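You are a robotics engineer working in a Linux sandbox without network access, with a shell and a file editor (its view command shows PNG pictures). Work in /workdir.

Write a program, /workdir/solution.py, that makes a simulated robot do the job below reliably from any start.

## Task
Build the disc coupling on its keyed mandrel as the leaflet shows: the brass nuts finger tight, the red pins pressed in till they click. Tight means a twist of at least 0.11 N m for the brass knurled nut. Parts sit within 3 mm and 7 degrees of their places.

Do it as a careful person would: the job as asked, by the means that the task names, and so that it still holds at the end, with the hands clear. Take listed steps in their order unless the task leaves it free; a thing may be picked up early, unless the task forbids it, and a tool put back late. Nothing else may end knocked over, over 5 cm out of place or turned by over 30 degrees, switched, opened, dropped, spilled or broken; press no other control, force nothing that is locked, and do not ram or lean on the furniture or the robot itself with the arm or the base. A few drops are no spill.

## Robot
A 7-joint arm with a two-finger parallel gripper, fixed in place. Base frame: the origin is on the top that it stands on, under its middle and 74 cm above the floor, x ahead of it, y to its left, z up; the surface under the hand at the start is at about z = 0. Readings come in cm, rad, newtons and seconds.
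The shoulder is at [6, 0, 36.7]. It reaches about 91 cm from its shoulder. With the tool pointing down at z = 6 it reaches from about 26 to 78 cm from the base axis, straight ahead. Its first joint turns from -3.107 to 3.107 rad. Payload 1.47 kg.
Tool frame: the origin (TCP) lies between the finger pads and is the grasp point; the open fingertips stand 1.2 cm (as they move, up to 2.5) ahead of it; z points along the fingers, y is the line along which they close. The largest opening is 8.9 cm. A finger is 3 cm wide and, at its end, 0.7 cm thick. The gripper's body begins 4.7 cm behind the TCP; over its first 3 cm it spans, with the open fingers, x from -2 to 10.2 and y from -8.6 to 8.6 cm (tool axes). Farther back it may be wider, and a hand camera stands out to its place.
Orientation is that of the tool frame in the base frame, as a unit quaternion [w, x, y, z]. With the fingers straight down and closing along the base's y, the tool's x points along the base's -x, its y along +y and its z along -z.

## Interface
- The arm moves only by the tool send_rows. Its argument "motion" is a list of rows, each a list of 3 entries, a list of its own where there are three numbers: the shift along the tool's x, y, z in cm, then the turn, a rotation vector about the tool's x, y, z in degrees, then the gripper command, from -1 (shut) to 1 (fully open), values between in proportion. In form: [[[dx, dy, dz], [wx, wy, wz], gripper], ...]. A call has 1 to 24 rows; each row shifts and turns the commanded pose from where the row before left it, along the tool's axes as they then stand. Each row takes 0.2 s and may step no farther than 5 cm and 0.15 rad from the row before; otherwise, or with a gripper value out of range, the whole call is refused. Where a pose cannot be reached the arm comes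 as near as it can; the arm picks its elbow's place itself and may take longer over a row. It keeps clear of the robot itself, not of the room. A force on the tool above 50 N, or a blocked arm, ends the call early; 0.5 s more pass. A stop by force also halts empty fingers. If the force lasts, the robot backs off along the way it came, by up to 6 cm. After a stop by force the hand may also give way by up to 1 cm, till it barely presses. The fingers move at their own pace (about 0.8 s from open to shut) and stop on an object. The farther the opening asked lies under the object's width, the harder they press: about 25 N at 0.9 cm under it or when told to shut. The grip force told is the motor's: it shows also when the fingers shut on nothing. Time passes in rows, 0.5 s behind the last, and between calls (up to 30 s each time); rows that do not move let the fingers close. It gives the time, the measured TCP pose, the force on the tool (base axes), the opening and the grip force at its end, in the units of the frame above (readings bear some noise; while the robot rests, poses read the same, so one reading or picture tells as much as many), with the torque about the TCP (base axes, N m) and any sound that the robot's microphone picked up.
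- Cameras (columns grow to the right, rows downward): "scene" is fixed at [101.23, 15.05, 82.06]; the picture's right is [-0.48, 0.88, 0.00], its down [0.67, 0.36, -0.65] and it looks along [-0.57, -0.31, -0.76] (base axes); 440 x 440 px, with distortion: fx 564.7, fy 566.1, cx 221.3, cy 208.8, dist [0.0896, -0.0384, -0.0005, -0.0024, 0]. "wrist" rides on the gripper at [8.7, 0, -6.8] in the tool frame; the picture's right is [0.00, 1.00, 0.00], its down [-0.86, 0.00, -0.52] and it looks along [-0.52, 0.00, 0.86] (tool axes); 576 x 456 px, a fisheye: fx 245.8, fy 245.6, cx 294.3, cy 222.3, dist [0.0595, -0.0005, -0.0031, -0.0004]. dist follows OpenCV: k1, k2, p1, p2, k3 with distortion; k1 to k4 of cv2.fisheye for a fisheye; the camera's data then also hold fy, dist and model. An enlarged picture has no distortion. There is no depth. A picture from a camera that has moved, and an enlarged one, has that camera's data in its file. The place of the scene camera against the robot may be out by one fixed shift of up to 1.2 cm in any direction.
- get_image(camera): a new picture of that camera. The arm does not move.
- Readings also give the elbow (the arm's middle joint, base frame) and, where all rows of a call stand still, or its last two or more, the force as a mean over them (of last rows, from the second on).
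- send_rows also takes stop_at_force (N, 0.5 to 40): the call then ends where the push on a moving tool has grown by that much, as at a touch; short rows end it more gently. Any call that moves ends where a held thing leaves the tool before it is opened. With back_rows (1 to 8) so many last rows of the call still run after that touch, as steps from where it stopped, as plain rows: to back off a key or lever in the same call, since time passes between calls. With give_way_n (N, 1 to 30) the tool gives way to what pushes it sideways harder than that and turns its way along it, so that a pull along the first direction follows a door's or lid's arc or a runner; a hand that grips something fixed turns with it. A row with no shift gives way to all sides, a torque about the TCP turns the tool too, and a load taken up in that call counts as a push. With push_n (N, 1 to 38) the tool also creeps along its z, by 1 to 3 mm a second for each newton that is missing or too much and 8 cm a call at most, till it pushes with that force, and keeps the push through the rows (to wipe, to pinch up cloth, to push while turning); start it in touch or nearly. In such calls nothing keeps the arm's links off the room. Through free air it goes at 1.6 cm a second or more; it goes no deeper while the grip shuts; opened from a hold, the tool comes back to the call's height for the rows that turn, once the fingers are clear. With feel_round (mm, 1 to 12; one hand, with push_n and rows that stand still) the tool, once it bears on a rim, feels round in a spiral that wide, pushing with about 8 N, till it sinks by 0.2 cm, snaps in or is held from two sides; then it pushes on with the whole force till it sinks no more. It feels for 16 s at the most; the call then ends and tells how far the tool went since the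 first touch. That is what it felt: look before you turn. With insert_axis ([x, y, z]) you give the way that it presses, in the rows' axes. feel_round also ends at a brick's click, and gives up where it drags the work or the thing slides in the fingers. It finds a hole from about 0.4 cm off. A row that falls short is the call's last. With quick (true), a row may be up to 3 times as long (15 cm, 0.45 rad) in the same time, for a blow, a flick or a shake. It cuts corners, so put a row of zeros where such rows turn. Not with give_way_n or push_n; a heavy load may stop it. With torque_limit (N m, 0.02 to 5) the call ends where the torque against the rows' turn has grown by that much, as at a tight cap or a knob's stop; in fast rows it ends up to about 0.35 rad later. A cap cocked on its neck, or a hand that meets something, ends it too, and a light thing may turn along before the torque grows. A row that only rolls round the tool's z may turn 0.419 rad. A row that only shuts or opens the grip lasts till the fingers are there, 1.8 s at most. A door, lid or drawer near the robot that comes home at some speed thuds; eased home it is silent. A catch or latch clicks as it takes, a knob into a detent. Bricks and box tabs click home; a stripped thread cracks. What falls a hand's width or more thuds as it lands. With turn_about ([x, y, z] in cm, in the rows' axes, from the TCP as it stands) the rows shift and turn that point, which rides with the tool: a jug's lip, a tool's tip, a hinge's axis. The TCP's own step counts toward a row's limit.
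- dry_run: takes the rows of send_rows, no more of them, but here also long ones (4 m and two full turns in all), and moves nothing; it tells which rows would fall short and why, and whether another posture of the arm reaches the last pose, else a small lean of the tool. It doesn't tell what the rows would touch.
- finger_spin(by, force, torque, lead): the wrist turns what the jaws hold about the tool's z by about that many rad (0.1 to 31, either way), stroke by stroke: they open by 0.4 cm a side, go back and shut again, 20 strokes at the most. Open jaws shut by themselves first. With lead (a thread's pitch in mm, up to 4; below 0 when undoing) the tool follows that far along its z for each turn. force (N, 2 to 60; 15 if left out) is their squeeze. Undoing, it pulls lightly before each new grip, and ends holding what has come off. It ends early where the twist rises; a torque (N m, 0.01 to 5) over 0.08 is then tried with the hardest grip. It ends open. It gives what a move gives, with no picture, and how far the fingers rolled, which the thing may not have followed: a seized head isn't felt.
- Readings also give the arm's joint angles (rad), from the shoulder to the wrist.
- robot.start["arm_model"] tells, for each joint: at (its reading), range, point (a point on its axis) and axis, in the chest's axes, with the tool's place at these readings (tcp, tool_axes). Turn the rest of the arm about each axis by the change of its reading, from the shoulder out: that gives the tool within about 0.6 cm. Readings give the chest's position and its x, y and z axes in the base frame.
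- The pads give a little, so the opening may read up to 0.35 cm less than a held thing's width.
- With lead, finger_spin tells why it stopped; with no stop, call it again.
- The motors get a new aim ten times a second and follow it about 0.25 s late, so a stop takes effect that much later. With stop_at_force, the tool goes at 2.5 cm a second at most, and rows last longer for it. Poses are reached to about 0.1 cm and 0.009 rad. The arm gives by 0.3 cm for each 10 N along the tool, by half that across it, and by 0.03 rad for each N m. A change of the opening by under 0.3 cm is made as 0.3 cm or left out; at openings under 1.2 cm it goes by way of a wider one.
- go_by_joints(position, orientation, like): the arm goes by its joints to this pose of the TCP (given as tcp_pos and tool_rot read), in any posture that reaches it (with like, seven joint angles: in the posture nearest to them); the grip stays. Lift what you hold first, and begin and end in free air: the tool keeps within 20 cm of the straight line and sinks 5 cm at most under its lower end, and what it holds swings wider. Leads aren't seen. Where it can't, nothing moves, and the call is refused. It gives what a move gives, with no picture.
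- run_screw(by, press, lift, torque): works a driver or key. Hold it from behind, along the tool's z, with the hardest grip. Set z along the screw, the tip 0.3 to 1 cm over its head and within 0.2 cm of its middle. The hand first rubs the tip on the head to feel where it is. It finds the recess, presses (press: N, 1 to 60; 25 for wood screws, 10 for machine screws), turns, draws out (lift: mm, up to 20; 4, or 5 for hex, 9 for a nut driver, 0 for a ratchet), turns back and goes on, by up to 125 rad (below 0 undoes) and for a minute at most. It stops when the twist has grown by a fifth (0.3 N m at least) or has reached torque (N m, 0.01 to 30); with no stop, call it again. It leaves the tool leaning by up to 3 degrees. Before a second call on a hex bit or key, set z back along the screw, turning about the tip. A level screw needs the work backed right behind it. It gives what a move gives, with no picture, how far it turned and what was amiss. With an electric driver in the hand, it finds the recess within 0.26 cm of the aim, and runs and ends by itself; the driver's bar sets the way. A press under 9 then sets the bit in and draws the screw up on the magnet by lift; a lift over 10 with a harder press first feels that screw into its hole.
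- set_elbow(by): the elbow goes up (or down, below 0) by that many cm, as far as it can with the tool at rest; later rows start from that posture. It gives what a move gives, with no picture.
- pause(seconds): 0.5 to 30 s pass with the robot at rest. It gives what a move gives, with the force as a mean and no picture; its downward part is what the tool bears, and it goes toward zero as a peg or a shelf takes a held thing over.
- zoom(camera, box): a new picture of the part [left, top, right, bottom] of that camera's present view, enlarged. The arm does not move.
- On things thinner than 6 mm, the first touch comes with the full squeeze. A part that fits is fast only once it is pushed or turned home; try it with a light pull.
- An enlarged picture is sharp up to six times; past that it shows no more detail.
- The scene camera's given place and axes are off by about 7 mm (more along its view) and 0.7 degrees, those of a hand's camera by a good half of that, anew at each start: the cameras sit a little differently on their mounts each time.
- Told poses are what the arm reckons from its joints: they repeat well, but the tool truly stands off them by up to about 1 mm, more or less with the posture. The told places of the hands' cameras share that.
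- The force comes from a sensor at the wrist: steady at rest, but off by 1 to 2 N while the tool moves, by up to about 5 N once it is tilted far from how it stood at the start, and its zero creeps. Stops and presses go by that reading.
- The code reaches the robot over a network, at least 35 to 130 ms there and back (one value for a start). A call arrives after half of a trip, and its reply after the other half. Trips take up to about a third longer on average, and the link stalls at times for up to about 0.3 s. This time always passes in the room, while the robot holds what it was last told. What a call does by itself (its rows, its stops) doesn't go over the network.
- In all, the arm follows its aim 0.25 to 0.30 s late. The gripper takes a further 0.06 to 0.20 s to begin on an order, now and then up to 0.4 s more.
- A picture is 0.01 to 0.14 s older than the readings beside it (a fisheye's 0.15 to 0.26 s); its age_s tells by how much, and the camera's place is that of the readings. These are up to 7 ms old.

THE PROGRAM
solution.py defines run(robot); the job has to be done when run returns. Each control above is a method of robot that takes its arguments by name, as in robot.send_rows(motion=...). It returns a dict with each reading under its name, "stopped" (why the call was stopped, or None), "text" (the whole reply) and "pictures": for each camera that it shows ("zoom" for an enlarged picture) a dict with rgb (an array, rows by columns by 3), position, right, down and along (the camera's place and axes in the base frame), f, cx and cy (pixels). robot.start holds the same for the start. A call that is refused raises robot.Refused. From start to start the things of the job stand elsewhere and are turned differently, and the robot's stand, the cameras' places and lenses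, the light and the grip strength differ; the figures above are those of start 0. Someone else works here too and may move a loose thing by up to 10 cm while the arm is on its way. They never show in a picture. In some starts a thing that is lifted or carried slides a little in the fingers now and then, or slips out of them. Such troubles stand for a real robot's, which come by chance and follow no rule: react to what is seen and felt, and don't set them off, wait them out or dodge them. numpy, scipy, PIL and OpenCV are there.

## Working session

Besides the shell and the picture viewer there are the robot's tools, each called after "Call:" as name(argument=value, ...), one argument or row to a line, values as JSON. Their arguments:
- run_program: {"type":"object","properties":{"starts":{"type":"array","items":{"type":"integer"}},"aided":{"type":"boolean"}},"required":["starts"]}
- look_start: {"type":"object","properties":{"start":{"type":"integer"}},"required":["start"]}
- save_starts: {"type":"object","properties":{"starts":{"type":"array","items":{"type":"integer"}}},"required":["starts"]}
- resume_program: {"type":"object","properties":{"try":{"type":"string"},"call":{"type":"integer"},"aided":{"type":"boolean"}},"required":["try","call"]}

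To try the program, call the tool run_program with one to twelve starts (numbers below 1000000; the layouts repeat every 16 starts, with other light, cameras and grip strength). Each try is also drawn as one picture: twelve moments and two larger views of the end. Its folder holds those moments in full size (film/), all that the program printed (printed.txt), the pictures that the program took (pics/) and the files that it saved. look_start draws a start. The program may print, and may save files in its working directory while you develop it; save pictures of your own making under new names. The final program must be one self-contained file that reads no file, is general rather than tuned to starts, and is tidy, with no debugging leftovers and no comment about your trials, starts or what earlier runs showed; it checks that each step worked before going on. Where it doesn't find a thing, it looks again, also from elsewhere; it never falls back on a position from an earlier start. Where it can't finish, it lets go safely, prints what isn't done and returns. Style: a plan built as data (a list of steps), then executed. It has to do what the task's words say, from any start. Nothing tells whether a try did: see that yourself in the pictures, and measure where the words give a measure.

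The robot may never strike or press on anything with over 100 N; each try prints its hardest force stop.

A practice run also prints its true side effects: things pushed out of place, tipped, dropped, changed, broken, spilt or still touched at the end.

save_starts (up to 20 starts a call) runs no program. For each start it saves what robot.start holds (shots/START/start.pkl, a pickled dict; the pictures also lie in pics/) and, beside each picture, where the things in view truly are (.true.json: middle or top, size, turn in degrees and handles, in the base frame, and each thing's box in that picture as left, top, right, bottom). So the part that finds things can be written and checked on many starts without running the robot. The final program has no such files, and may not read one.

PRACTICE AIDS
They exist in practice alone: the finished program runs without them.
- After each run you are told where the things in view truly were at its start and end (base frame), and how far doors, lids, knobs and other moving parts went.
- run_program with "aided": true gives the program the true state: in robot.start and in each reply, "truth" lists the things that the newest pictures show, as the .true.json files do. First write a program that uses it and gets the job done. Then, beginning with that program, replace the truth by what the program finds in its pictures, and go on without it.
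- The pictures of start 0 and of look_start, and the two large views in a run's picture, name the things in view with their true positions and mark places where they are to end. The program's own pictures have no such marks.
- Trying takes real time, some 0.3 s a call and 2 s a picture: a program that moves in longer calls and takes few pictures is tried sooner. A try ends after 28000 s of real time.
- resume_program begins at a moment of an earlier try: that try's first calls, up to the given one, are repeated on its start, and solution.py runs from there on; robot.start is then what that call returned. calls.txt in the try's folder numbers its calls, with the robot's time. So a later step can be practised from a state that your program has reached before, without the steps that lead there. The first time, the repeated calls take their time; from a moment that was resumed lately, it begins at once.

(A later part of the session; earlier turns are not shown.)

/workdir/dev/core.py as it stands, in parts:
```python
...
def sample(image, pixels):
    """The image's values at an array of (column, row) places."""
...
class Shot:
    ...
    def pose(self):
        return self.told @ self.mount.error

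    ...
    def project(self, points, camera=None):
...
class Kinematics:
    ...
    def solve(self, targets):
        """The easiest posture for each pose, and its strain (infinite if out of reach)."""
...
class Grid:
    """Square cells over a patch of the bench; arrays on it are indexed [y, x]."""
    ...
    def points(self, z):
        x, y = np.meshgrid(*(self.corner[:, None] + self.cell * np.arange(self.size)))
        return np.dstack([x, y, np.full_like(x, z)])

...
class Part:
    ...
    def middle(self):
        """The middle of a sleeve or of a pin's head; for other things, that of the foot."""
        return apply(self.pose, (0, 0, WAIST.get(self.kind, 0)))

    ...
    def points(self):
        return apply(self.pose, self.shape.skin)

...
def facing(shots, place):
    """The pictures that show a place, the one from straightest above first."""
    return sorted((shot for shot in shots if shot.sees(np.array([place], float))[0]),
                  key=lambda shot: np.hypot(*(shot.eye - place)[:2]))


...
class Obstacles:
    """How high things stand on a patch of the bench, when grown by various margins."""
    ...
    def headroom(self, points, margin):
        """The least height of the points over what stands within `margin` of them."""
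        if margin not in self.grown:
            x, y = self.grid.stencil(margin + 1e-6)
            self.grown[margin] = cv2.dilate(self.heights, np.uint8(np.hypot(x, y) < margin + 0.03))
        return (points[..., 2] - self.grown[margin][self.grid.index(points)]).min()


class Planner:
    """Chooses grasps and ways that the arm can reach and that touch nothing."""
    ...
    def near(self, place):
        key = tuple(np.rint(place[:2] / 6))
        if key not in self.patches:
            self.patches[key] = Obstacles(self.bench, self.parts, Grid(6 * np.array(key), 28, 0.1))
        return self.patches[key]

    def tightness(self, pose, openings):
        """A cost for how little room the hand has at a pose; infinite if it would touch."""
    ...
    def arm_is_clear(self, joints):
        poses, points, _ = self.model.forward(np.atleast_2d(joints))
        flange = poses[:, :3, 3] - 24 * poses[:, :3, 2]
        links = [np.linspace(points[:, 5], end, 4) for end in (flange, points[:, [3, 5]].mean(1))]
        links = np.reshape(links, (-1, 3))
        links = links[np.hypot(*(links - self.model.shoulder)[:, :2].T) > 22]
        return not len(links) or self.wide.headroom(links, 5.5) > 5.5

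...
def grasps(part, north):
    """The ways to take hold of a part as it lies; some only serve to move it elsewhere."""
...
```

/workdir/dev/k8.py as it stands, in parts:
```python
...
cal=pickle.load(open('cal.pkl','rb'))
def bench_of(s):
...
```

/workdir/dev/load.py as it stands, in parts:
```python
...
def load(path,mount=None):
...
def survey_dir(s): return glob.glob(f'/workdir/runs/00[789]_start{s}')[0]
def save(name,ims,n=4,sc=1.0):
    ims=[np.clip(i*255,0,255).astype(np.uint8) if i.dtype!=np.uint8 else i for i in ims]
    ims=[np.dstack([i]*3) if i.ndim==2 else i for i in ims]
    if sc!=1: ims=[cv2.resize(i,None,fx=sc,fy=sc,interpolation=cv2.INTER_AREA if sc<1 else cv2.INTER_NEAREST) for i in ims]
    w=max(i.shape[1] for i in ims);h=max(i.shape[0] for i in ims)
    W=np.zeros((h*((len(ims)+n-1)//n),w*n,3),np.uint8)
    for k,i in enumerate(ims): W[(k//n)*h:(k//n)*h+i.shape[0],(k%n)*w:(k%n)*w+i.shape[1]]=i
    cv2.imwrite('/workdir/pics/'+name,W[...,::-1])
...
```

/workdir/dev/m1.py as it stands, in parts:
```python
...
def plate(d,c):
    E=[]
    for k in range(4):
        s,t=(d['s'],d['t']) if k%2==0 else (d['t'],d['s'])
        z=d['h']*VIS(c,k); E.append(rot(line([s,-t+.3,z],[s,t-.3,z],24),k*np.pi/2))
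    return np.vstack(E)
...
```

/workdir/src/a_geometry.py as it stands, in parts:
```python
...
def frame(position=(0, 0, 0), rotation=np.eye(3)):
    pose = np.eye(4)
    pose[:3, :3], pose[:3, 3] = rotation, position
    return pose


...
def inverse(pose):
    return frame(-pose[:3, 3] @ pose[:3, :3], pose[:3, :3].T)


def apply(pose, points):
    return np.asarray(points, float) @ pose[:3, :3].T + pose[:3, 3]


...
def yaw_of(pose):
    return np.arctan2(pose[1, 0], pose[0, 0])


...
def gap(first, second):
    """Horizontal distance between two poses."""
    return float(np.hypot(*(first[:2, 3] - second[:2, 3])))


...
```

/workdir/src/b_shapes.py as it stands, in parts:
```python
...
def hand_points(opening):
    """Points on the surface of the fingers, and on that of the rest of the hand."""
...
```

```bash
cd /workdir && cat src/e_bench.py src/f_plan.py
```

```text
# ---------------------------------------------------------------- the bench

SEARCH_RANGE, TAPE_TINT = 46, (0.125, -0.185)
WAIST = {"spacer bush": BUSH_HEIGHT / 2, "brass nut": NUT_HEIGHT / 2, "red pin": 2.6}
RADIUS = {"spacer bush": 0.7, "brass nut": 0.8, "red pin": 0.7}
# For each kind, the height of its telling outline and the turn after which that repeats.
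OUTLINES = {"pin block": (2.4, np.pi), "nut block": (1.0, np.pi),
            "studded hub": (HUB_HEIGHT, THIRD), "drilled hub": (FLANGE, THIRD),
            "flex ring": (RING_THICKNESS, THIRD), "brass nut": (NUT_HEIGHT, DEG),
            "spacer bush": (BUSH_HEIGHT, DEG)}
UPRIGHT = [0.3, 0.3, 0.01, 1e-4, 1e-4, 0.1]


class Grid:
    """Square cells over a patch of the bench; arrays on it are indexed [y, x]."""

    def __init__(self, centre, half, cell):
        self.cell, self.size = cell, int(2 * half / cell)
        self.corner = np.asarray(centre[:2], float) - half

    def points(self, z):
        x, y = np.meshgrid(*(self.corner[:, None] + self.cell * np.arange(self.size)))
        return np.dstack([x, y, np.full_like(x, z)])

    def place(self, row, column):
        return self.corner + self.cell * np.array([column, row])

    def index(self, points):
        cells = np.rint((points[..., :2] - self.corner) / self.cell).astype(int)
        cells = np.clip(cells, 0, self.size - 1)
        return cells[..., 1], cells[..., 0]

    def stencil(self, half):
        steps = self.cell * np.arange(-int(half / self.cell), int(half / self.cell) + 1)
        return np.meshgrid(steps, steps)

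    def grow(self, mask, by):
        """The mask grown by so many cm, or shrunk if that is negative."""
        if by < 0:
            return ~self.grow(mask == 0, -by)
        distance = cv2.distanceTransform((mask == 0).astype(np.uint8), cv2.DIST_L2, 5)
        return distance * self.cell <= by

    def peaks(self, score, floor, apart, count):
        score, found = score.copy(), []
        while len(found) < count and score.max() > floor:
            row, column = np.unravel_index(score.argmax(), score.shape)
            found.append((row, column))
            cv2.circle(score, (int(column), int(row)), int(apart / self.cell), -1, -1)
        return found


def mean_over(image, stencil):
    return cv2.filter2D(image.astype(np.float32), -1, (stencil / stencil.sum()).astype(np.float32),
                        borderType=cv2.BORDER_CONSTANT)


def plate_guesses(shots):
    """Likely poses of the mandrel's plate: blue rectangles of its size with green round them."""
    grid = Grid((10, 0), 85, 0.5)
    points, blue, green, views = grid.points(PLATE_TOP), 0, 0, 0
    for shot in shots:
        pixels = shot.project(points)
        rgb = sample(shot.smooth, pixels)
        seen = shot.contains(pixels) & (rgb.mean(axis=2) > 0.12)
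        red_tint, blue_tint = np.moveaxis(chroma(rgb), 2, 0)
        blue = blue + seen * ((blue_tint > 0.03) & (red_tint < -0.05))
        green = green + seen * ((blue_tint < -0.02) & (red_tint < -0.03))
        views = views + seen
    blue, green = blue / np.maximum(views, 1), green / np.maximum(views, 1)
    x, y = grid.stencil(10)
    yaws, scores = np.arange(0, np.pi, 7.5 * DEG), []
    for yaw in yaws:
        distance = slab(-4.8, 4.8, -5.2, 5.2)(*polar(np.hypot(x, y), np.arctan2(y, x) - yaw))
        scores.append(mean_over(blue - green, distance < 0)
                      + mean_over(green - blue, (distance > 0) & (distance < 2)))
    scores = np.array(scores)
    return [shift(*grid.place(*cell)) @ turn(z=yaws[scores[:, cell[0], cell[1]].argmax()])
            for cell in grid.peaks(scores.max(axis=0), 0.7, 8, 3)]




def bench_tint(shots, plate):
    """The chroma of the bench top, as seen round the plate."""
    places = apply(plate, [(*polar(radius, angle), 0) for radius in (9, 12, 15)
                           for angle in np.arange(0, 2 * np.pi, 0.1)])
    return np.median(np.vstack([chroma(sample(shot.smooth, shot.project(places)))
                                [shot.sees(places)] for shot in shots]), axis=0)


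def patches(mask, area):
    """The mask without its specks and without patches smaller than `area`."""
    mask = cv2.morphologyEx(mask.astype(np.uint8), cv2.MORPH_OPEN, np.ones((3, 3)))
    _, labels, stats, _ = cv2.connectedComponentsWithStats(mask)
    return mask & (stats[:, cv2.CC_STAT_AREA] > area)[labels]


def bare_bench(shot, tint):
    """The pixels that show the bare bench top or the yellow tape on it."""
    colour, lit = chroma(shot.smooth) - tint, shot.smooth.mean(axis=2) > 0.09
    bare = patches(lit & (np.linalg.norm(colour, axis=2) < 0.042), 150)
    tape = patches(lit & (np.linalg.norm(colour - TAPE_TINT, axis=2) < 0.045), 300)
    return (bare | cv2.dilate(tape, np.ones((7, 7)))).astype(np.float32)


def carve(grid, shots, tint, plate):
    """How high things may stand on each cell, and on which cells parts may lie.

    Air is free where some picture shows the bare bench through it.  A large hidden area is
    taken for a leaflet, whose face leans away from the plate.
    """
    masks, ground = [bare_bench(shot, tint) for shot in shots], grid.points(0)

    def free(points):
        pixels = [shot.project(points) for shot in shots]
        return np.any([(sample(mask, where) > 0.7) & shot.contains(where)
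                       for shot, mask, where in zip(shots, masks, pixels)], axis=0)

    bare = grid.grow(grid.grow(free(ground), -0.5), 0.5)
    outline = cv2.convexHull(cv2.findNonZero(bare.astype(np.uint8)))
    top = grid.grow(cv2.fillConvexPoly(np.zeros(bare.shape, np.uint8), outline, 1), -1.5)
    hidden = ~bare
    for shot, mask in zip(shots, masks):
        pixels = shot.project(ground)
        fingertips = shot.project(apply(shot.hand.pose, (FINGER_HALF_WIDTH, 0, 2.5)))[1]
        hidden |= (shot.contains(pixels) & (pixels[..., 1] < fingertips - 15)
                   & (sample(mask, pixels) < 0.5))
    large = hidden & grid.grow(grid.grow(hidden, -8), 11)
    large = top & grid.grow(grid.grow(large, 5), -5)
    heights, small = np.zeros(bare.shape, np.float32), top & hidden & ~large
    levels = [0.8, 1.2, *np.arange(1.6, 4.1, 0.6), *np.arange(5, 10)]
    for z, above in zip(levels, levels[1:]):
        heights[small] = np.where(free(ground[small] + z * UP), heights[small], above)
    heights = np.maximum(heights, 7 * grid.grow(heights > 6.5, 1))
    inward = -np.sign((ground - plate[:3, 3]) @ plate[:3, 0])[..., None] * plate[:3, 0]
    behind = large.copy()
    for depth in np.arange(0.5, 10, 0.5):
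        heights[behind] = min(TALLEST, 3 * depth + 1)
        behind &= large[grid.index(ground + depth * inward)]
    return heights, top & ~grid.grow(large, -1.5)


def from_above(grid, shots, z, values):
    """The mean over the pictures of `values` of each, laid flat on the plane at height z."""
    points = grid.points(z)
    total, views = np.zeros((2, *points.shape[:2], 2), np.float32)
    for shot in shots:
        coarse = shot.contains(shot.project(points[::8, ::8]))
        left, top, width, height = 8 * np.array(cv2.boundingRect(coarse.astype(np.uint8)))
        window = np.s_[top:top + height, left:left + width]
        if width:
            pixels = shot.project(points[window])
            seen = shot.contains(pixels)[..., None]
            total[window] += seen * values(shot, pixels)
            views[window] += seen
    return total / np.maximum(views, 1.3)


def outline_guesses(grid, shots, shape, z, yaws, count):
    """Upright poses where the edges of a shape at height z match those in the pictures."""
    field = from_above(grid, shots, z, lambda s, at: edge_field(sample(s.features, at), 0.015))
    field = cv2.GaussianBlur(field, (0, 0), 0.7)
    middle, scores = int(shape.extent / grid.cell) + 1, []
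    for yaw in yaws:
        edges = moved(turn(z=yaw), shape.rims[abs(shape.rims[:, 2] - z) < 0.1])
        columns, rows = (np.rint(edges[:, :2] / grid.cell).astype(int) + middle).T
        kernel = np.zeros((2 * middle + 1, 2 * middle + 1, 2), np.float32)
        wanted = np.column_stack([edges[:, 4] ** 2 - edges[:, 3] ** 2, -2 * edges[:, 3] * edges[:, 4]])
        np.add.at(kernel, (rows, columns), wanted / len(edges))
        scores.append(sum(cv2.filter2D(field[..., k], -1, kernel[..., k]) for k in (0, 1)))
    scores = np.array(scores)
    return [shift(*grid.place(*cell)) @ turn(z=yaws[scores[:, cell[0], cell[1]].argmax()])
            for cell in grid.peaks(scores.max(axis=0), 0.15, 1.2, count)]


class Part:
    """A thing of the job and where it was last seen."""

    def __init__(self, kind, pose):
        self.kind, self.shape, self.pose = kind, SHAPES[kind], pose

    @property
    def body(self):
        return Body(self.shape, self.pose)

    @property
    def middle(self):
        """The middle of a sleeve or of a pin's head; for other things, that of the foot."""
        return apply(self.pose, (0, 0, WAIST.get(self.kind, 0)))

    @property
    def upright(self):
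        return self.pose[2, 2] > 0.95

    @property
    def points(self):
        return apply(self.pose, self.shape.skin)

    def covers(self, place, margin=0.4):
        """Whether the part, seen from above, comes within `margin` of a place."""
        points = np.vstack([self.points, self.middle])
        return np.hypot(*(points[:, :2] - place[:2]).T).min() < margin


def lying(kind, place, heading=0.0, pitch=0.0):
    """The pose of a sleeve or pin on its side, with its lower end towards `heading`."""
    return (shift(*place[:2], RADIUS[kind] + 0.45 * abs(pitch)) @ turn(z=heading)
            @ turn(y=-np.pi / 2 - pitch) @ shift(z=-WAIST[kind]))


def shank_heading(head, shots):
    """The way from a pin's head along which a narrow streak stands out from its ground."""
    headings = np.arange(0, 2 * np.pi, 4 * DEG)
    strip = np.array([[(x, y, 0) for x in np.arange(1.0, 2.3, 0.2)] for y in (-0.55, 0, 0.55)])
    points, score = np.array([head + apply(turn(z=heading), strip) for heading in headings]), 0
    for shot in shots:
        left, middle, right = np.moveaxis(sample(shot.features, shot.project(points)), 1, 0)
        score += np.minimum(*np.linalg.norm([middle - left, middle - right], axis=-1)).mean(axis=1)
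    return headings[(score + np.roll(score, 1) + np.roll(score, -1)).argmax()]


def locate_lying(kind, place, heading, shots, plate, others=()):
    """Fits a sleeve or pin on its side, flat or propped on the plate."""
    flat = lying(kind, place, heading)
    propped = SHAPES["mandrel"].covers(apply(inverse(plate), flat[:3, 3]), 0.1)
    part = Part(kind, lying(kind, place, heading, 22 * DEG * propped))
    ranges = {0: (0.3, 0.1), 1: (0.3, 0.1), 5: (10 * DEG, 3 * DEG)}
    spread = [0.3, 0.3, 0.02 + 0.1 * propped, 1e-4, 0.005 + 0.1 * propped, 0.2]
    return locate(part.body, shots, ranges, spread, others, frame(part.middle) @ turn(z=heading))


def turn_to_keyway(pose, shots, others=()):
    """The hub's pose among three like ones that has the dark keyway on its x axis."""
    slot = [(x, y, HUB_HEIGHT) for x in (1.13, 1.2, 1.27) for y in (-0.15, 0, 0.15)]
    poses = [pose @ turn(z=angle) for angle in KEY_SIDE]
    return min(poses, key=lambda p: brightness(shots, apply(p, slot), others) or 1)


def top_tint(part, shots, tint):
    """How much redder and bluer than the bench a sleeve's top looks in each picture."""
    points = apply(part.pose, arc(0.55, 2 * WAIST[part.kind], 12)[:, :3])
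    return np.array([np.median(chroma(sample(shot.smooth, shot.project(points))), axis=0) - tint
                     for shot in shots]).T


def facing(shots, place):
    """The pictures that show a place, the one from straightest above first."""
    return sorted((shot for shot in shots if shot.sees(np.array([place], float))[0]),
                  key=lambda shot: np.hypot(*(shot.eye - place)[:2]))


def find_pins(shots, plate, is_open):
    grid, pins = Grid(plate[:3, 3], SEARCH_RANGE, 0.125), []
    redness = from_above(grid, shots, 1.0, lambda shot, at: chroma(sample(shot.smooth, at)))
    redness = mean_over(np.minimum(redness[..., 0], 0.4), disc(0.6)(*grid.stencil(0.7)) < 0)
    for cell in grid.peaks(redness, 0.23, 1.2, 12):
        head = np.array([*grid.place(*cell), 0.9])
        views = facing(shots, head)[:3]
        if views and is_open(head):
            fit = locate_lying("red pin", head, shank_heading(head, views), views, plate)
            pins.append(Part("red pin", fit.pose))
    return pins


def rate_upright(kind, shots, plate, tint, is_open):
    """Upright things of a kind that the pictures may show, each with the quality of its fit."""
    (z, symmetry), sleeve = OUTLINES[kind], kind in WAIST
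    grid = Grid(plate[:3, 3], SEARCH_RANGE, 0.125 if sleeve else 0.2)
    yaws = np.arange(0, symmetry, 4 * DEG)
    for guess in outline_guesses(grid, shots, SHAPES[kind], z, yaws, 20 if sleeve else 2):
        views = facing(shots, guess[:3, 3])[:3]
        if views and is_open(guess[:3, 3]):
            pose, quality = refine(Body(SHAPES[kind], guess), views, UPRIGHT, reach=0.25)
            part = Part(kind, turn_to_keyway(pose, views) if "hub" in kind else pose)
            if sleeve:
                red, blue = top_tint(part, views, tint)
                quality += (blue.min() < -0.02) * (0.15 if kind == "brass nut" else -0.3)
                quality *= red.max() > 0.03
            yield quality, part


def find_parts(shots, plate, tint, is_open):
    """The loose things that stand or lie wherever `is_open` allows, the surest first."""
    found = find_pins(shots, plate, is_open)

    def vacant(place):
        return is_open(place) and not any(part.covers(place) for part in found)

    for kinds in (OUTLINES.keys() - WAIST.keys(), OUTLINES.keys() & WAIST.keys()):
        rated = [pair for kind in kinds for pair in rate_upright(kind, shots, plate, tint, vacant)]
        for quality, part in sorted(rated, key=lambda pair: -pair[0]):
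            if quality > 0.6 and vacant(part.middle):
                found.append(part)
    return found


# ---------------------------------------------------------------- keeping clear

class Bench:
    """What is known of the bench: the mandrel, what is built on it and what lies about."""

    def __init__(self, plate):
        self.mandrel, self.built, self.loose = Part("mandrel", plate), [], []
        self.grid = Grid(plate[:3, 3], 66, 0.4)
        self.tint = self.relief = self.open = None

    @property
    def parts(self):
        return [self.mandrel, *self.built, *self.loose]

    def fitted(self, kind):
        return next(part for part in self.parts if part.kind == kind)

    def take_stock(self, wide_shots, close_ups):
        """Finds the loose parts anew, and the relief of whatever else stands there."""
        plate, grid = self.mandrel.pose, self.grid
        self.tint = bench_tint(wide_shots, plate)
        self.relief, self.open = carve(grid, wide_shots + close_ups, self.tint, plate)
        self.loose = find_parts(close_ups, plate, self.tint, self.is_open)
        known = np.zeros(self.relief.shape, np.uint8)
        for part in self.parts:
            known[grid.index(part.points)] = 1
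        self.relief[grid.grow(known, 0.9)] = 0

    def is_open(self, place):
        on_plate = self.mandrel.shape.covers(apply(inverse(self.mandrel.pose), place), 0)
        return self.open[self.grid.index(place)] and not on_plate


class Obstacles:
    """How high things stand on a patch of the bench, when grown by various margins."""

    def __init__(self, bench, parts, grid):
        self.grid, self.grown = grid, {}
        self.heights = bench.relief[bench.grid.index(grid.points(0))]
        for part in parts:
            points = part.points
            np.maximum.at(self.heights, grid.index(points), points[:, 2])
        self.heights[[0, -1]] = self.heights[:, [0, -1]] = 0

    def headroom(self, points, margin):
        """The least height of the points over what stands within `margin` of them."""
        if margin not in self.grown:
            x, y = self.grid.stencil(margin + 1e-6)
            self.grown[margin] = cv2.dilate(self.heights, np.uint8(np.hypot(x, y) < margin + 0.03))
        return (points[..., 2] - self.grown[margin][self.grid.index(points)]).min()


class Planner:
    """Chooses grasps and ways that the arm can reach and that touch nothing."""

    SQUEEZES = [(0.7, 1.5, 0.0), (0.4, 1.0, 0.7), (0.2, 0.6, 2.0)]

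    def __init__(self, model, bench, parts):
        self.model, self.bench, self.parts, self.patches = model, bench, parts, {}
        self.wide = Obstacles(bench, parts, bench.grid)

    def near(self, place):
        key = tuple(np.rint(place[:2] / 6))
        if key not in self.patches:
            self.patches[key] = Obstacles(self.bench, self.parts, Grid(6 * np.array(key), 28, 0.1))
        return self.patches[key]

    def tightness(self, pose, openings):
        """A cost for how little room the hand has at a pose; infinite if it would touch."""
        fingers, rest = (apply(pose, np.vstack(cloud))
                         for cloud in zip(*(hand_points(round(w, 1)) for w in openings)))
        obstacles = self.near(pose[:3, 3])
        for finger_margin, margin, cost in self.SQUEEZES:
            if (obstacles.headroom(fingers, finger_margin) > 0.09
                    and obstacles.headroom(rest, margin) > margin):
                return cost
        return np.inf

    def arm_is_clear(self, joints):
        poses, points, _ = self.model.forward(np.atleast_2d(joints))
        flange = poses[:, :3, 3] - 24 * poses[:, :3, 2]
        links = [np.linspace(points[:, 5], end, 4) for end in (flange, points[:, [3, 5]].mean(1))]
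        links = np.reshape(links, (-1, 3))
        links = links[np.hypot(*(links - self.model.shoulder)[:, :2].T) > 22]
        return not len(links) or self.wide.headroom(links, 5.5) > 5.5

    def rank(self, poses, openings, costs):
        """Yields (index, cost, joints) for the usable poses, the best first."""
        costs = np.array([cost + self.tightness(pose, widths)
                          for pose, widths, cost in zip(poses, openings, costs)])
        roomy = np.flatnonzero(np.isfinite(costs))
        if len(roomy):
            joints, strain = self.model.solve(np.array(poses)[roomy])
            total = costs[roomy] + strain + 0.15 * abs(joints[:, 6])
            for k in np.argsort(total):
                if np.isfinite(total[k]) and self.arm_is_clear(joints[k]):
                    yield roomy[k], total[k], joints[k]

    def way_is_clear(self, first, last, cloud):
        """Whether points that ride with the tool stay clear as the joints go evenly."""
        joints = np.linspace(first, last, int(abs(last - first).max() / 0.02) + 2)
        poses = self.model.forward(joints)[0]
        points = cloud @ poses[:, :3, :3].transpose(0, 2, 1) + poses[:, None, :3, 3]
        return self.wide.headroom(points, 2.0) > 1.8 and self.arm_is_clear(joints)


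# ---------------------------------------------------------------- grasps

Grasp = namedtuple("Grasp", "pose width opening cost fit_to_place")


def pinch(point, floor, width, heading, tilt=0.0, offset=0.0, cost=0.0, fit_to_place=True):
    """A grasp round `point` with the fingers' lowest corner at the height `floor`.

    The point lies `offset` from the middle of the pads, towards the camera.
    """
    to_corner = FINGER_HALF_WIDTH + offset * np.sign(tilt)
    depth = (point[2] - floor - to_corner * abs(np.sin(tilt))) / np.cos(tilt)
    pose = frame(point) @ hand_down(heading, tilt) @ shift(-offset, 0, depth - tip_depth(width))
    return Grasp(pose, width, min(width + (0.9 if width < 5 else 1.6), MAX_OPENING), cost,
                 fit_to_place)


def grasps(part, north):
    """The ways to take hold of a part as it lies; some only serve to move it elsewhere."""
    headings, yaw = north + np.arange(0, 360, 15) * DEG, yaw_of(part.pose)
    corner = [(tilt * DEG, -1.1 * np.sign(tilt), 1 + abs(tilt) / 20) for tilt in (-35, -20, 20, 35)]
    if not part.upright:
        return list(lying_grasps(part))
    if part.kind == "studded hub":
        return [pinch(apply(part.pose, (*polar(1.28, arm), 2.35)), 1.3 - abs(tilt) / 30, 7.04,
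                      yaw + arm + side * np.pi / 2, tilt * DEG, cost=abs(tilt) / 8)
                for arm, side, tilt in product(STUD_SIDE, (-1, 1), (0, -20, 20))]
    if part.kind == "drilled hub":
        return [pinch(apply(part.pose, (0, 0, 2.2)), 1.25, 3.8, heading, tilt, offset / 2, cost)
                for heading in headings for tilt, offset, cost in [(0, 0, 0), *corner[1:3]]]
    if part.kind == "flex ring":
        return [pinch(apply(part.pose, (*polar(BOLT_CIRCLE, bush), 0.9)), 0.47, 1.4,
                      yaw + bush + np.pi + aside, tilt, offset, cost + 0.5 * abs(aside))
                for bush, aside in product(KEY_SIDE, np.arange(-150, 181, 30) * DEG)
                for tilt, offset, cost in [(0, 0, 0), *corner[1:3]]]
    spacer = part.kind == "spacer bush"
    holds = [(0, offset, 2 * abs(offset)) for offset in (0, -0.55, 0.55, -1.1, 1.1)] + corner
    return [pinch(part.middle + (0.2 if spacer else 0.4) * UP, part.pose[2, 3] + (0.2 if spacer else 0.6),
                  2 * RADIUS[part.kind], heading, tilt, offset, cost, spacer or not offset)
            for heading in headings for tilt, offset, cost in holds]


def lying_grasps(part):
    """Grasps of a pin or sleeve on its side.

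    To be stood up, it is held with the fingers slanting towards its lower end.
    """
    axis, width = -part.pose[:3, 2], 2 * RADIUS[part.kind]
    ahead, pitch = np.arctan2(axis[1], axis[0]), np.arcsin(axis[2])
    floor = max(0.15, part.middle[2] - 0.55)
    for back, tilt in product((0, 1), np.arange(-40, 61, 10) * DEG):
        slant = (-tilt if back else tilt) - pitch
        for offset in ([-1.1 * np.sign(tilt)] if tilt else (0, -0.9, 0.9)):
            to_place = not back and slant > 34 * DEG
            cost = abs(slant - 50 * DEG) * 3 if to_place else 0.5 + abs(tilt) + abs(offset) / 2
            yield pinch(part.middle, floor, width, ahead + back * np.pi, tilt, offset, cost, to_place)
    if part.kind == "red pin":
        shank, centre = apply(part.pose, [(0, 0, 1.2), (0, 0, PIN_LENGTH / 2)])
        for side in (1, -1):
            yield pinch(shank, max(0.15, shank[2] - 0.42), 0.6, ahead + (side < 0) * np.pi, 0,
                        -0.95 * side, 3, False)
            for tilt in np.arange(-40, 41, 20) * DEG:
                yield pinch(centre, 0.15, PIN_LENGTH, ahead + side * np.pi / 2, tilt,
                            -1.1 * np.sign(tilt), 5, False)


# ---------------------------------------------------------------- where parts go

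# `rise` is the seat's height on its base; the part first meets its guide `entry` above the
# seat, and the fingers let go of it `release` above the seat.
Joint = namedtuple("Joint", "base angles rise entry release")
JOINTS = {
    "studded hub": Joint("mandrel", None, PLATE_TOP, MANDREL_TOP - PLATE_TOP, 0),
    "spacer bush": Joint("studded hub", STUD_SIDE, HUB_HEIGHT, STUD_TOP - HUB_HEIGHT, 0),
    "flex ring": Joint("studded hub", None, HUB_HEIGHT + BUSH_HEIGHT, 1.1, 0),
    "brass nut": Joint("studded hub", STUD_SIDE, HUB_HEIGHT + BUSH_HEIGHT + RING_THICKNESS, 0.8, 0.6),
    "drilled hub": Joint("flex ring", None, RING_HEIGHT, 1.3, 0),
    "red pin": Joint("drilled hub", KEY_SIDE, FLANGE - PIN_SHANK, PIN_SHANK, 1.0)}


def seat(kind, slot, base):
    """Where a part belongs, given the pose of the part that it goes on."""
    joint = JOINTS[kind]
    return base @ shift(*(polar(BOLT_CIRCLE, joint.angles[slot]) if joint.angles else (0, 0)),
                        joint.rise)


def like_turns(kind):
    """The turns about its axis that make no difference to a part."""
    if kind in WAIST:
        return [turn(z=angle) for angle in np.arange(0, 360, 15) * DEG]
    return [turn(z=angle) for angle in (KEY_SIDE if kind == "flex ring" else [0])]


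def nominal_seat(kind, slot, plate):
    base = JOINTS[kind].base
    return seat(kind, slot, plate if base == "mandrel" else nominal_seat(base, 0, plate))
```

```bash
cd /workdir && for f in dev/harness.py dev/t3.py dev/load.py dev/k8.py dev/k5.py dev/k3.py; do echo "### $f"; cat $f; done; ls runs; ls shots/0 shots/0/pics; cat shots/0/pics/000_scene.true.json | head -c 3500
```

```text
### dev/harness.py


# ---- development harness (not part of the final program)
import pickle as _pickle, time as _time, traceback as _traceback


class _Logged:
    def __init__(self, robot):
        self._robot, self.start, self.Refused, self.log = robot, robot.start, robot.Refused, []
        self.log.append(("start", {}, robot.start))

    def __getattr__(self, name):
        def call(**arguments):
            try:
                reply = getattr(self._robot, name)(**arguments)
            except self._robot.Refused as refusal:
                self.log.append((name, arguments, {"refused": str(refusal)}))
                print("REFUSED", name, refusal)
                raise
            self.log.append((name, arguments, reply))
            return reply
        return call


def _harness(main):
    def run(robot):
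        logged = _Logged(robot)
        began = _time.process_time()
        try:
            main(logged)
        except Exception:
            _traceback.print_exc()
            print(_traceback.format_exc())
        print("cpu", round(_time.process_time() - began, 1), "calls", len(logged.log))
        _pickle.dump(logged.log, open("log.pkl", "wb"))
    return run
### dev/t3.py


def overlook(arm, place, height):
    away = np.asarray(place[:2]) - arm.model.shoulder[:2]
    bearing, distance = np.arctan2(away[1], away[0]), np.hypot(*away)
    poses, costs = [], []
    for reach, swing in product(np.arange(28, 72, 4), np.arange(-120, 121, 60) * DEG):
        pose = hand_down(bearing + swing, 25 * DEG)
        pose[:2, 3] = arm.model.shoulder[:2] + polar(reach, bearing) - (pose @ arm.camera)[:2, 3]
        poses.append(raised(pose, height))
        costs.append(abs(reach - distance) / 4 + 0.2 * abs(swing))
    joints, strain = arm.model.solve(poses)
    for best in np.argsort(strain + costs)[:4]:
        try:
            arm.swing(poses[best], joints[best])
            arm.settle()
            return
        except Setback as e:
            print('overlook', e)


def main(robot):
    arm = Arm(robot)
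    plate = plate_guesses([Shot(robot.start["pictures"][c], Mount()) for c in ("scene", "wrist")])[0]
    if arm.pose[2, 3] < 31:
        arm.glide(raised(arm.pose, 31 - arm.pose[2, 3]))
    overlook(arm, plate[:3, 3], 31)
    shots = [arm.close_up(plate[:3, 3], 10)]
    fits = [locate(Body(SHAPES["mandrel"], plate @ turn(z=yaw)), shots,
                   {0: (2.5, 0.25), 1: (2.5, 0.25), 5: (15 * DEG, 3 * DEG)}, [3, 3, 0.5, 0.01, 0.01, 1])
            for yaw in (0, np.pi / 2)]
    print([(f.pose[:3, 3].round(2), round(yaw_of(f.pose) / DEG, 1), round(f.quality, 2)) for f in fits])
    plate = max(fits, key=lambda f: f.quality).pose
    plate = shift(*plate[:2, 3]) @ turn(z=yaw_of(plate))
    for x, y in [(-13, 0), (-13, 25), (13, 25), (13, 0), (13, -25), (-13, -25)]:
        place = apply(plate, (x, y, 0))
        overlook(arm, place, 31)

        arm.picture()
        arm.close_up(place, 20)
    bearing = np.arctan2(plate[1, 3], plate[0, 3] - 6)
    for k, swing in enumerate((0, 2.1, -2.1)):
        pose = shift(*plate[:2, 3], 14) @ hand_down(bearing + swing)
        if k == 0:
            high = raised(pose, 17)
            arm.swing(high, arm.model.solve([high])[0][0])
        arm.swing(pose, arm.model.solve([pose])[0][0])
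        arm.settle()
        arm.close_up(apply(plate, [(x, y, 1) for x in (-4.8, 4.8) for y in (-5.2, 5.2)] + [(0, 0, 7.4)]))
    if robot.start["tcp_pos"][2] < 0:
        arm.jaws(0)
        for x, y, z in ((0, 0, 7.4), (3.0, 0, 1.0), (0, 0, 0)):
            pose = plate @ shift(x, y, 12) @ hand_down(np.pi / 2)
            if z == 0:
                break
            joints, strain = arm.model.solve([pose, pose @ turn(z=np.pi)])
            pose = pose @ turn(z=np.pi * strain.argmin())
            if z == 1.0:
                break
            arm.swing(pose, joints[strain.argmin()])
            arm.settle()
            arm.glide(raised(pose, -3.2), step=0.15, stop_at_force=3)
            print('touch', x, y, arm.pose[:3, 3].round(2), arm.pose[2, 3] - 2.4, arm.reply['stopped'])
            arm.glide(pose)


run = _harness(main)
### dev/load.py
import glob, pickle, subprocess, os
import numpy as np
src=''.join(open(f).read() for f in sorted(glob.glob('/workdir/src/[a-z]_*.py')))
open('/workdir/dev/core.py','w').write(src)
from core import *
import core
def pose_of(r):
    w,x,y,z=r['tool_rot']; return frame(r['tcp_pos'],Rotation.from_quat([x,y,z,w]).as_matrix())
def load(path,mount=None):
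    log=pickle.load(open(path+'/log.pkl','rb'))
    mount=mount or Mount(); shots=[]; truth={}
    for i,(name,args,r) in enumerate(log):
        if 'tcp_pos' in r: pose,op=pose_of(r),r['opening']
        if name in('get_image','zoom'):
            pic=list(r['pictures'].values())[0]
            s=Shot(pic,mount,Body(hand_shape(op),pose)); s.kind=name; s.index=i; s.truth=r.get('truth'); shots.append(s)
        t=r.get('truth') or []
        if isinstance(t,dict): t=t.get('things',[])
        for th in t: truth[(th['name'],tuple(np.round(th['centre'],0)))]=th
    return log,shots,list(truth.values()),mount
def survey_dir(s): return glob.glob(f'/workdir/runs/00[789]_start{s}')[0]
def save(name,ims,n=4,sc=1.0):
    ims=[np.clip(i*255,0,255).astype(np.uint8) if i.dtype!=np.uint8 else i for i in ims]
    ims=[np.dstack([i]*3) if i.ndim==2 else i for i in ims]
    if sc!=1: ims=[cv2.resize(i,None,fx=sc,fy=sc,interpolation=cv2.INTER_AREA if sc<1 else cv2.INTER_NEAREST) for i in ims]
    w=max(i.shape[1] for i in ims);h=max(i.shape[0] for i in ims)
    W=np.zeros((h*((len(ims)+n-1)//n),w*n,3),np.uint8)
    for k,i in enumerate(ims): W[(k//n)*h:(k//n)*h+i.shape[0],(k%n)*w:(k%n)*w+i.shape[1]]=i
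    cv2.imwrite('/workdir/pics/'+name,W[...,::-1])
def overlay(shot,bodies,others=(),im=None):
    im=(shot.rgb*255).astype(np.uint8).copy() if im is None else im
    for k,b in enumerate(bodies):
        e=shot.visible_edges(b,others)
        for p in shot.project(apply(b.pose,e[:,:3])):
            cv2.circle(im,(int(p[0]*16),int(p[1]*16)),14,[(255,0,255),(0,255,255),(255,128,0)][k%3],-1,cv2.LINE_AA,4)
    return im
### dev/k8.py
from load import *
import time,sys
cal=pickle.load(open('cal.pkl','rb'))
def bench_of(s):
    log,shots,truth,m=load(survey_dir(s)); m.error=cal[s][1]
    f=f'bench{s}.pkl'; b=Bench(cal[s][0])
    if os.path.exists(f):
        b.tint,b.relief,b.open,L=pickle.load(open(f,'rb')); b.loose=[Part(*l) for l in L]
    else:
        b.take_stock([z for z in shots[1:13] if z.kind!='zoom'],[z for z in shots[1:13] if z.kind=='zoom'])
        pickle.dump((b.tint,b.relief,b.open,[(p.kind,p.pose) for p in b.loose]),open(f,'wb'))
    return b,Kinematics(log[0][2])
def check(s):
    b,K=bench_of(s); plate=b.mandrel.pose; out=[]; t=time.time(); done=[]
    for kind,n in (('studded hub',1),('spacer bush',3),('flex ring',1),('brass nut',3),('drilled hub',1),('red pin',3)):
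        for slot,part in enumerate([p for p in b.loose if p.kind==kind][:n]):
            res=[]
            for parts in ([p for p in b.parts if p is not part and p not in done],[p for p in [b.mandrel]+b.loose if p is not part]):
                P=Planner(K,b,parts); G=grasps(part,yaw_of(plate))
                R=list(P.rank([g.pose for g in G],[(g.width,g.opening) for g in G],[g.cost for g in G]))
                ok=None
                for i,c,j in R:
                    if not G[i].fit_to_place: continue
                    T=[raised(nominal_seat(kind,slot,plate),JOINTS[kind].release)@r@inverse(part.pose)@G[i].pose for r in like_turns(kind)]
                    e=next(P.rank(T,[(G[i].width,G[i].opening)]*len(T),[0]*len(T)),None)
                    if e: ok=(c,e[1]); break
                res.append(ok)
                if ok: break
            d=np.hypot(part.middle[0]-6,part.middle[1])
            if res[0]: out.append(f'{res[0][0]:.1f}/{res[0][1]:.1f}')
            else: out.append(f'[{kind} r{d:.0f} m{gap(frame(part.middle),plate):.0f} early:{res[1] and np.round(res[1],1)} move:{R and round(R[0][1],1)}]')
            done.append(part); b.built.append(Part(kind,nominal_seat(kind,slot,plate)))
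    return f'{s} {time.time()-t:.0f}s '+' '.join(out)
if __name__=='__main__':
  from multiprocessing import Pool
  cv2.setNumThreads(1)
  for l in Pool(2).imap(check,list(map(int,sys.argv[1:])) or range(16)): print(l)
### dev/k5.py
from load import *
import time,sys
cal=pickle.load(open('cal.pkl','rb'))
NAMES={'studded hub':'studded hub','drilled hub':'drilled hub','flex ring':'bushed flex ring','spacer bush':'spacer bush','brass nut':'brass knurled nut','red pin':'red drive pin','pin block':'pin block','nut block':'nut block'}
W={'studded hub':1,'drilled hub':1,'flex ring':1,'spacer bush':4,'brass nut':4,'red pin':4,'pin block':1,'nut block':1}
def check(s):
    log,shots,truth,m=load(survey_dir(s)); m.error=cal[s][1]; plate=cal[s][0]
    w=[z for z in shots[1:13] if z.kind=='zoom']; t=time.time()
    grid=Grid(plate[:3,3],66,.4); tint=bench_tint(shots[1:13],plate); H,top=carve(grid,shots[1:13],tint,plate)
    def is_open(p):
        l=apply(inverse(plate),p)
        return top[grid.index(p)] and slab(-4.8,4.8,-5.2,5.2)(l[0],l[1])>0
    parts=find_parts(w,plate,tint,is_open); o=[]; worst=0
    for p in parts:
        P=p.shape.skin; c=apply(p.pose,(P.min(0)+P.max(0))/2)
        near=min([th for th in truth if th['name']==NAMES[p.kind]],key=lambda th:np.hypot(*(np.array(th['centre'][:2])-c[:2])))
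        d=np.hypot(*(np.array(near['centre'][:2])-c[:2]))
        if d>.35: o.append(f'FALSE {p.kind} {c.round(1)} {d:.1f}')
        else: worst=max(worst,d)
        if 'hub' in p.kind or 'ring' in p.kind:
            e=wrap(yaw_of(p.pose)-near['yaw']*DEG)/DEG
            o.append(f'{p.kind[:4]} {e:.0f}')
        if p.kind=='red pin':
            o.append(f"pin {np.arccos(p.pose[2,2])/DEG-near['tilt']:.0f}")
    n=[sum(p.kind==k for p in parts) for k in W]
    return f'{s} {n} {worst:.2f} {time.time()-t:.1f}s '+' '.join(o)
from multiprocessing import Pool
cv2.setNumThreads(1)
for l in Pool(2).imap(check,list(map(int,sys.argv[1:])) or range(16)): print(l)
### dev/k3.py
from load import *
import time
out={}
for s in range(16):
    log,shots,truth,m=load(survey_dir(s)); st=log[0][2]
    t=time.time()
    plate=plate_guesses([Shot(st["pictures"][c], Mount()) for c in ("scene", "wrist")])[0]
    f=max((locate_plate(plate@turn(z=y),shots[0],3) for y in (0,np.pi/2)),key=lambda f:f.quality)
    plate=shift(*f.pose[:2,3])@turn(z=yaw_of(f.pose)); t1=time.time()-t
    c1=calibrate(m,plate,[shots[0]]+[z for z in shots[1:13] if z.kind=='zoom']); e1=untwist(m.error);t2=time.time()-t
    c2=calibrate(m,c1.pose,[z for z in shots if z.kind=='zoom']); e2=untwist(m.error)
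    per=[refine(Body(SHAPES['mandrel'],c2.pose),[z],[.3,.3,.001,1e-4,1e-4,.05],reach=.1) for z in shots[13:]+shots[:1]]
    print(s,round(f.quality,2),round(c1.quality,2),round(c2.quality,2),(c1.pose-c2.pose)[:2,3].round(2),e1[:3].round(2),e2[:3].round(2),(e2[3:]*1000).round(0),[round(gap(p.pose,c2.pose),2) for p in per],round(t1,1),round(t2,1),round(time.time()-t,1))
    out[s]=(c2.pose,m.error,e1,c1.pose)
pickle.dump(out,open('cal.pkl','wb'))
002_start1
003_start4
004_start4
005_start4
006_start4
007_start4
007_start6
008_start0
008_start1
008_start2
008_start3
008_start5
008_start7
008_start8
009_start10
009_start11
009_start12
009_start13
009_start14
009_start15
009_start9
shots/0:
pics
start.pkl

shots/0/pics:
000_scene.json
000_scene.png
000_scene.true.json
000_wrist.json
000_wrist.png
000_wrist.true.json
{"time_s": 0.0, "things": [{"name": "studded hub", "centre": [63.6, -8.5, 2.5], "size": [8.6, 7.7, 4.9], "yaw": 88.0, "tilt": 0, "foot_top_z": [0.0, 4.9], "box": [173, 292, 222, 347]}, {"name": "bushed flex ring", "centre": [57.0, -25.6, 0.7], "size": [8.4, 9.4, 1.3], "yaw": -80.0, "tilt": 0, "foot_top_z": [0.0, 1.3], "box": [114, 228, 167, 273]}, {"name": "drilled hub", "centre": [47.5, -6.1, 1.4], "size": [8.6, 7.7, 2.8], "yaw": 27.0, "tilt": 0, "foot_top_z": [0.0, 2.8], "box": [242, 233, 288, 276]}, {"name": "spacer bush", "centre": [42.7, -32.2, 0.5], "size": [1.4, 1.4, 1.0], "yaw": 118.0, "tilt": 0, "foot_top_z": [0.0, 1.0], "box": [149, 180, 156, 188]}, {"name": "spacer bush", "centre": [44.6, 3.2, 0.5], "size": [1.4, 1.4, 1.0], "yaw": -95.0, "tilt": 0, "foot_top_z": [0.0, 1.0], "box": [315, 258, 325, 267]}, {"name": "spacer bush", "centre": [42.3, -21.0, 0.5], "size": [1.4, 1.4, 1.0], "yaw": 80.0, "tilt": 0, "foot_top_z": [0.0, 1.0], "box": [201, 199, 208,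 208]}, {"name": "brass knurled nut", "centre": [76.4, -12.6, 0.8], "size": [1.6, 1.6, 1.6], "yaw": -104.0, "tilt": 0, "foot_top_z": [0.0, 1.6], "box": [135, 370, 147, 384]}, {"name": "red drive pin", "centre": [32.2, -26.3, 0.7], "size": [1.4, 1.4, 3.2], "yaw": 155.0, "tilt": 90, "foot_top_z": [-0.1, 1.5], "box": [199, 152, 211, 165]}, {"name": "brass knurled nut", "centre": [70.0, -35.3, 0.8], "size": [1.6, 1.6, 1.6], "yaw": 101.0, "tilt": 0, "foot_top_z": [0.0, 1.6], "box": [41, 277, 53, 290]}, {"name": "red drive pin", "centre": [25.3, -21.2, 0.7], "size": [1.4, 1.4, 3.2], "yaw": 12.0, "tilt": 90, "foot_top_z": [-0.3, 1.7], "box": [235, 142, 251, 150]}, {"name": "brass knurled nut", "centre": [56.0, -3.0, 0.8], "size": [1.6, 1.6, 1.6], "yaw": -37.0, "tilt": 0, "foot_top_z": [0.0, 1.6], "box": [254, 291, 264, 303]}, {"name": "red drive pin", "centre": [37.1, -23.4, 0.7], "size": [1.4, 1.4, 3.2], "yaw": 121.0, "tilt": 90, "foot_top_z": [0.0, 1.4], "box": [198, 177, 215, 184]}, {"name": "nut block", "centre": [71.5, -17.8, 0.5], "size": [4.0, 11.6, 1.0], "yaw": -180.0, "tilt": 0, "foot_top_z": [0.0, 1.0], "box": [92, 309, 169, 365]}, {"name": "pin block", "centre": [23.2, -28.3, 1.2], "size": [4.0, 11.6, 2.4], "yaw": -170.0, "tilt": 0, "foot_top_z": [0.0, 2.4], "box": [189, 112, 248, 143]}]}
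```

View /workdir/start0/pics/000_scene.png

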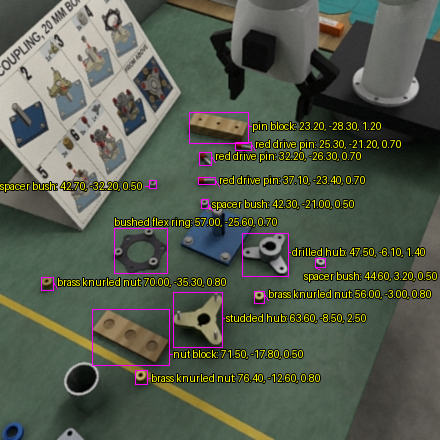

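```bash
cd /workdir/dev && cat > k9.py <<'E'
from k8 import *
def diag(s,kind,sel):
    b,K=bench_of(s); plate=b.mandrel.pose
    for part in [p for p in b.loose if p.kind==kind]:
        d=np.hypot(part.middle[0]-6,part.middle[1]); m=gap(frame(part.middle),plate)
        if not sel(d,m): continue
        P=Planner(K,b,[p for p in b.parts if p is not part]); G=grasps(part,yaw_of(plate))
        T=np.array([P.tightness(g.pose,(g.width,g.opening)) for g in G])
        j,st=K.solve([g.pose for g in G]); cl=np.array([P.arm_is_clear(x) for x in j])
        fin=[];res=[]
        for g in G:
            f,r=(apply(g.pose,np.vstack(c)) for c in zip(*(hand_points(round(w,1)) for w in (g.width,g.opening))))
            o=P.near(g.pose[:3,3]); fin.append(o.headroom(f,.2)); res.append(o.headroom(r,.6))
        fin,res=np.array(fin),np.array(res)
        print(s,kind,part.middle.round(1),'local',apply(inverse(plate),part.middle).round(2),'ax',(-part.pose[:3,2]@plate[:3,:3]).round(2),f'r{d:.0f} m{m:.0f}',len(G),'fing',(fin>.09).sum(),round(fin.max(),2),'rest',(res>.6).sum(),'roomy',np.isfinite(T).sum(),'ik',np.isfinite(st).sum(),'clear',(cl&np.isfinite(st)).sum(),'all',(cl&np.isfinite(st)&np.isfinite(T)).sum())
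diag(1,'brass nut',lambda d,m:63<d<65)
diag(6,'red pin',lambda d,m:d>78)
for s in (8,13,14,15): diag(s,'red pin',lambda d,m:m<8)
diag(10,'red pin',lambda d,m:d<28)
diag(11,'spacer bush',lambda d,m:d<19)
E
python k9.py
```

```text
1 brass nut [ 12.7 -63.5   0.8] local [-20.64  -6.46   0.8 ] ax [-0. -0. -1.] r64 m22 216 fing 36 0.59 rest 19 roomy 0 ik 196 clear 176 all 0
6 red pin [32.4 74.   0.7] local [  9.12 -17.78   0.7 ] ax [-0.61  0.8  -0.  ] r79 m20 38 fing 38 0.23 rest 28 roomy 28 ik 8 clear 7 all 6
6 red pin [49.4 68.2  0.7] local [ -7.03 -25.73   0.7 ] ax [-0.92  0.38 -0.  ] r81 m27 38 fing 37 0.23 rest 26 roomy 26 ik 2 clear 2 all 0
8 red pin [ 39.9 -13.    0.8] local [ 5.69 -0.06  0.85] ax [-0.63  0.69  0.37] r36 m6 38 fing 0 -0.71 rest 14 roomy 0 ik 38 clear 38 all 0
13 red pin [ 32.9 -17.1   0.7] local [1.49 7.15 0.7 ] ax [-0.88 -0.47  0.  ] r32 m7 38 fing 0 -0.51 rest 21 roomy 0 ik 38 clear 36 all 0
14 red pin [ 33.5 -29.5   0.7] local [ 6.81 -2.93  0.7 ] ax [-0.21 -0.98  0.  ] r40 m7 38 fing 6 0.15 rest 11 roomy 2 ik 38 clear 38 all 2
14 red pin [ 45.3 -23.3   0.9] local [-5.81  1.04  0.88] ax [ 0.75 -0.54  0.38] r46 m6 38 fing 0 -0.05 rest 20 roomy 0 ik 38 clear 38 all 0
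15 red pin [ 19.2 -53.6   0.8] local [1.15 6.09 0.82] ax [ 0.22 -0.92  0.34] r55 m6 38 fing 0 -0.4 rest 20 roomy 0 ik 34 clear 33 all 0
10 red pin [22.  -7.5  0.7] local [-14.53  16.74   0.7 ] ax [-0.29  0.96  0.  ] r18 m22 38 fing 38 0.23 rest 26 roomy 26 ik 32 clear 30 all 23
10 red pin [ 22.9 -20.    0.7] local [-22.63   7.26   0.7 ] ax [ 0.24 -0.97  0.  ] r26 m24 38 fing 2 0.23 rest 2 roomy 0 ik 38 clear 33 all 0
11 spacer bush [ 12.6 -15.6   0.5] local [-16.85  22.58   0.5 ] ax [-0.  0. -1.] r17 m28 216 fing 78 0.18 rest 5 roomy 0 ik 203 clear 197 all 0
```

```bash
cd /workdir/dev && cat > k10.py <<'E'
from k8 import *
ims=[]
def view(s,c,half=14):
    b,K=bench_of(s); log,shots,truth,m=load(survey_dir(s)); m.error=cal[s][1]
    g=Grid(c,half,half/160); O=Obstacles(b,b.parts,g)
    h=cv2.applyColorMap(np.clip(np.sqrt(O.heights/27)*255,0,255).astype(np.uint8),cv2.COLORMAP_TURBO)[...,::-1].copy()
    z=facing([z for z in shots[1:13] if z.kind=='zoom'],np.array([*c,0.5]))[0]
    im=(sample(z.rgb,z.project(g.points(0.5)))*255).astype(np.uint8)
    for i in (h,im): cv2.circle(i,(160,160),14,(255,0,255),1)
    ims.extend([im[::-1],h[::-1]])
view(1,(12.7,-63.5));view(10,(22.9,-20));view(11,(12.6,-15.6));view(8,(39.9,-13),7);view(13,(32.9,-17.1),7);view(15,(19.2,-53.6),7)
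save('diag.png',ims,4)
E
python k10.py
```

```text
(no output)
```

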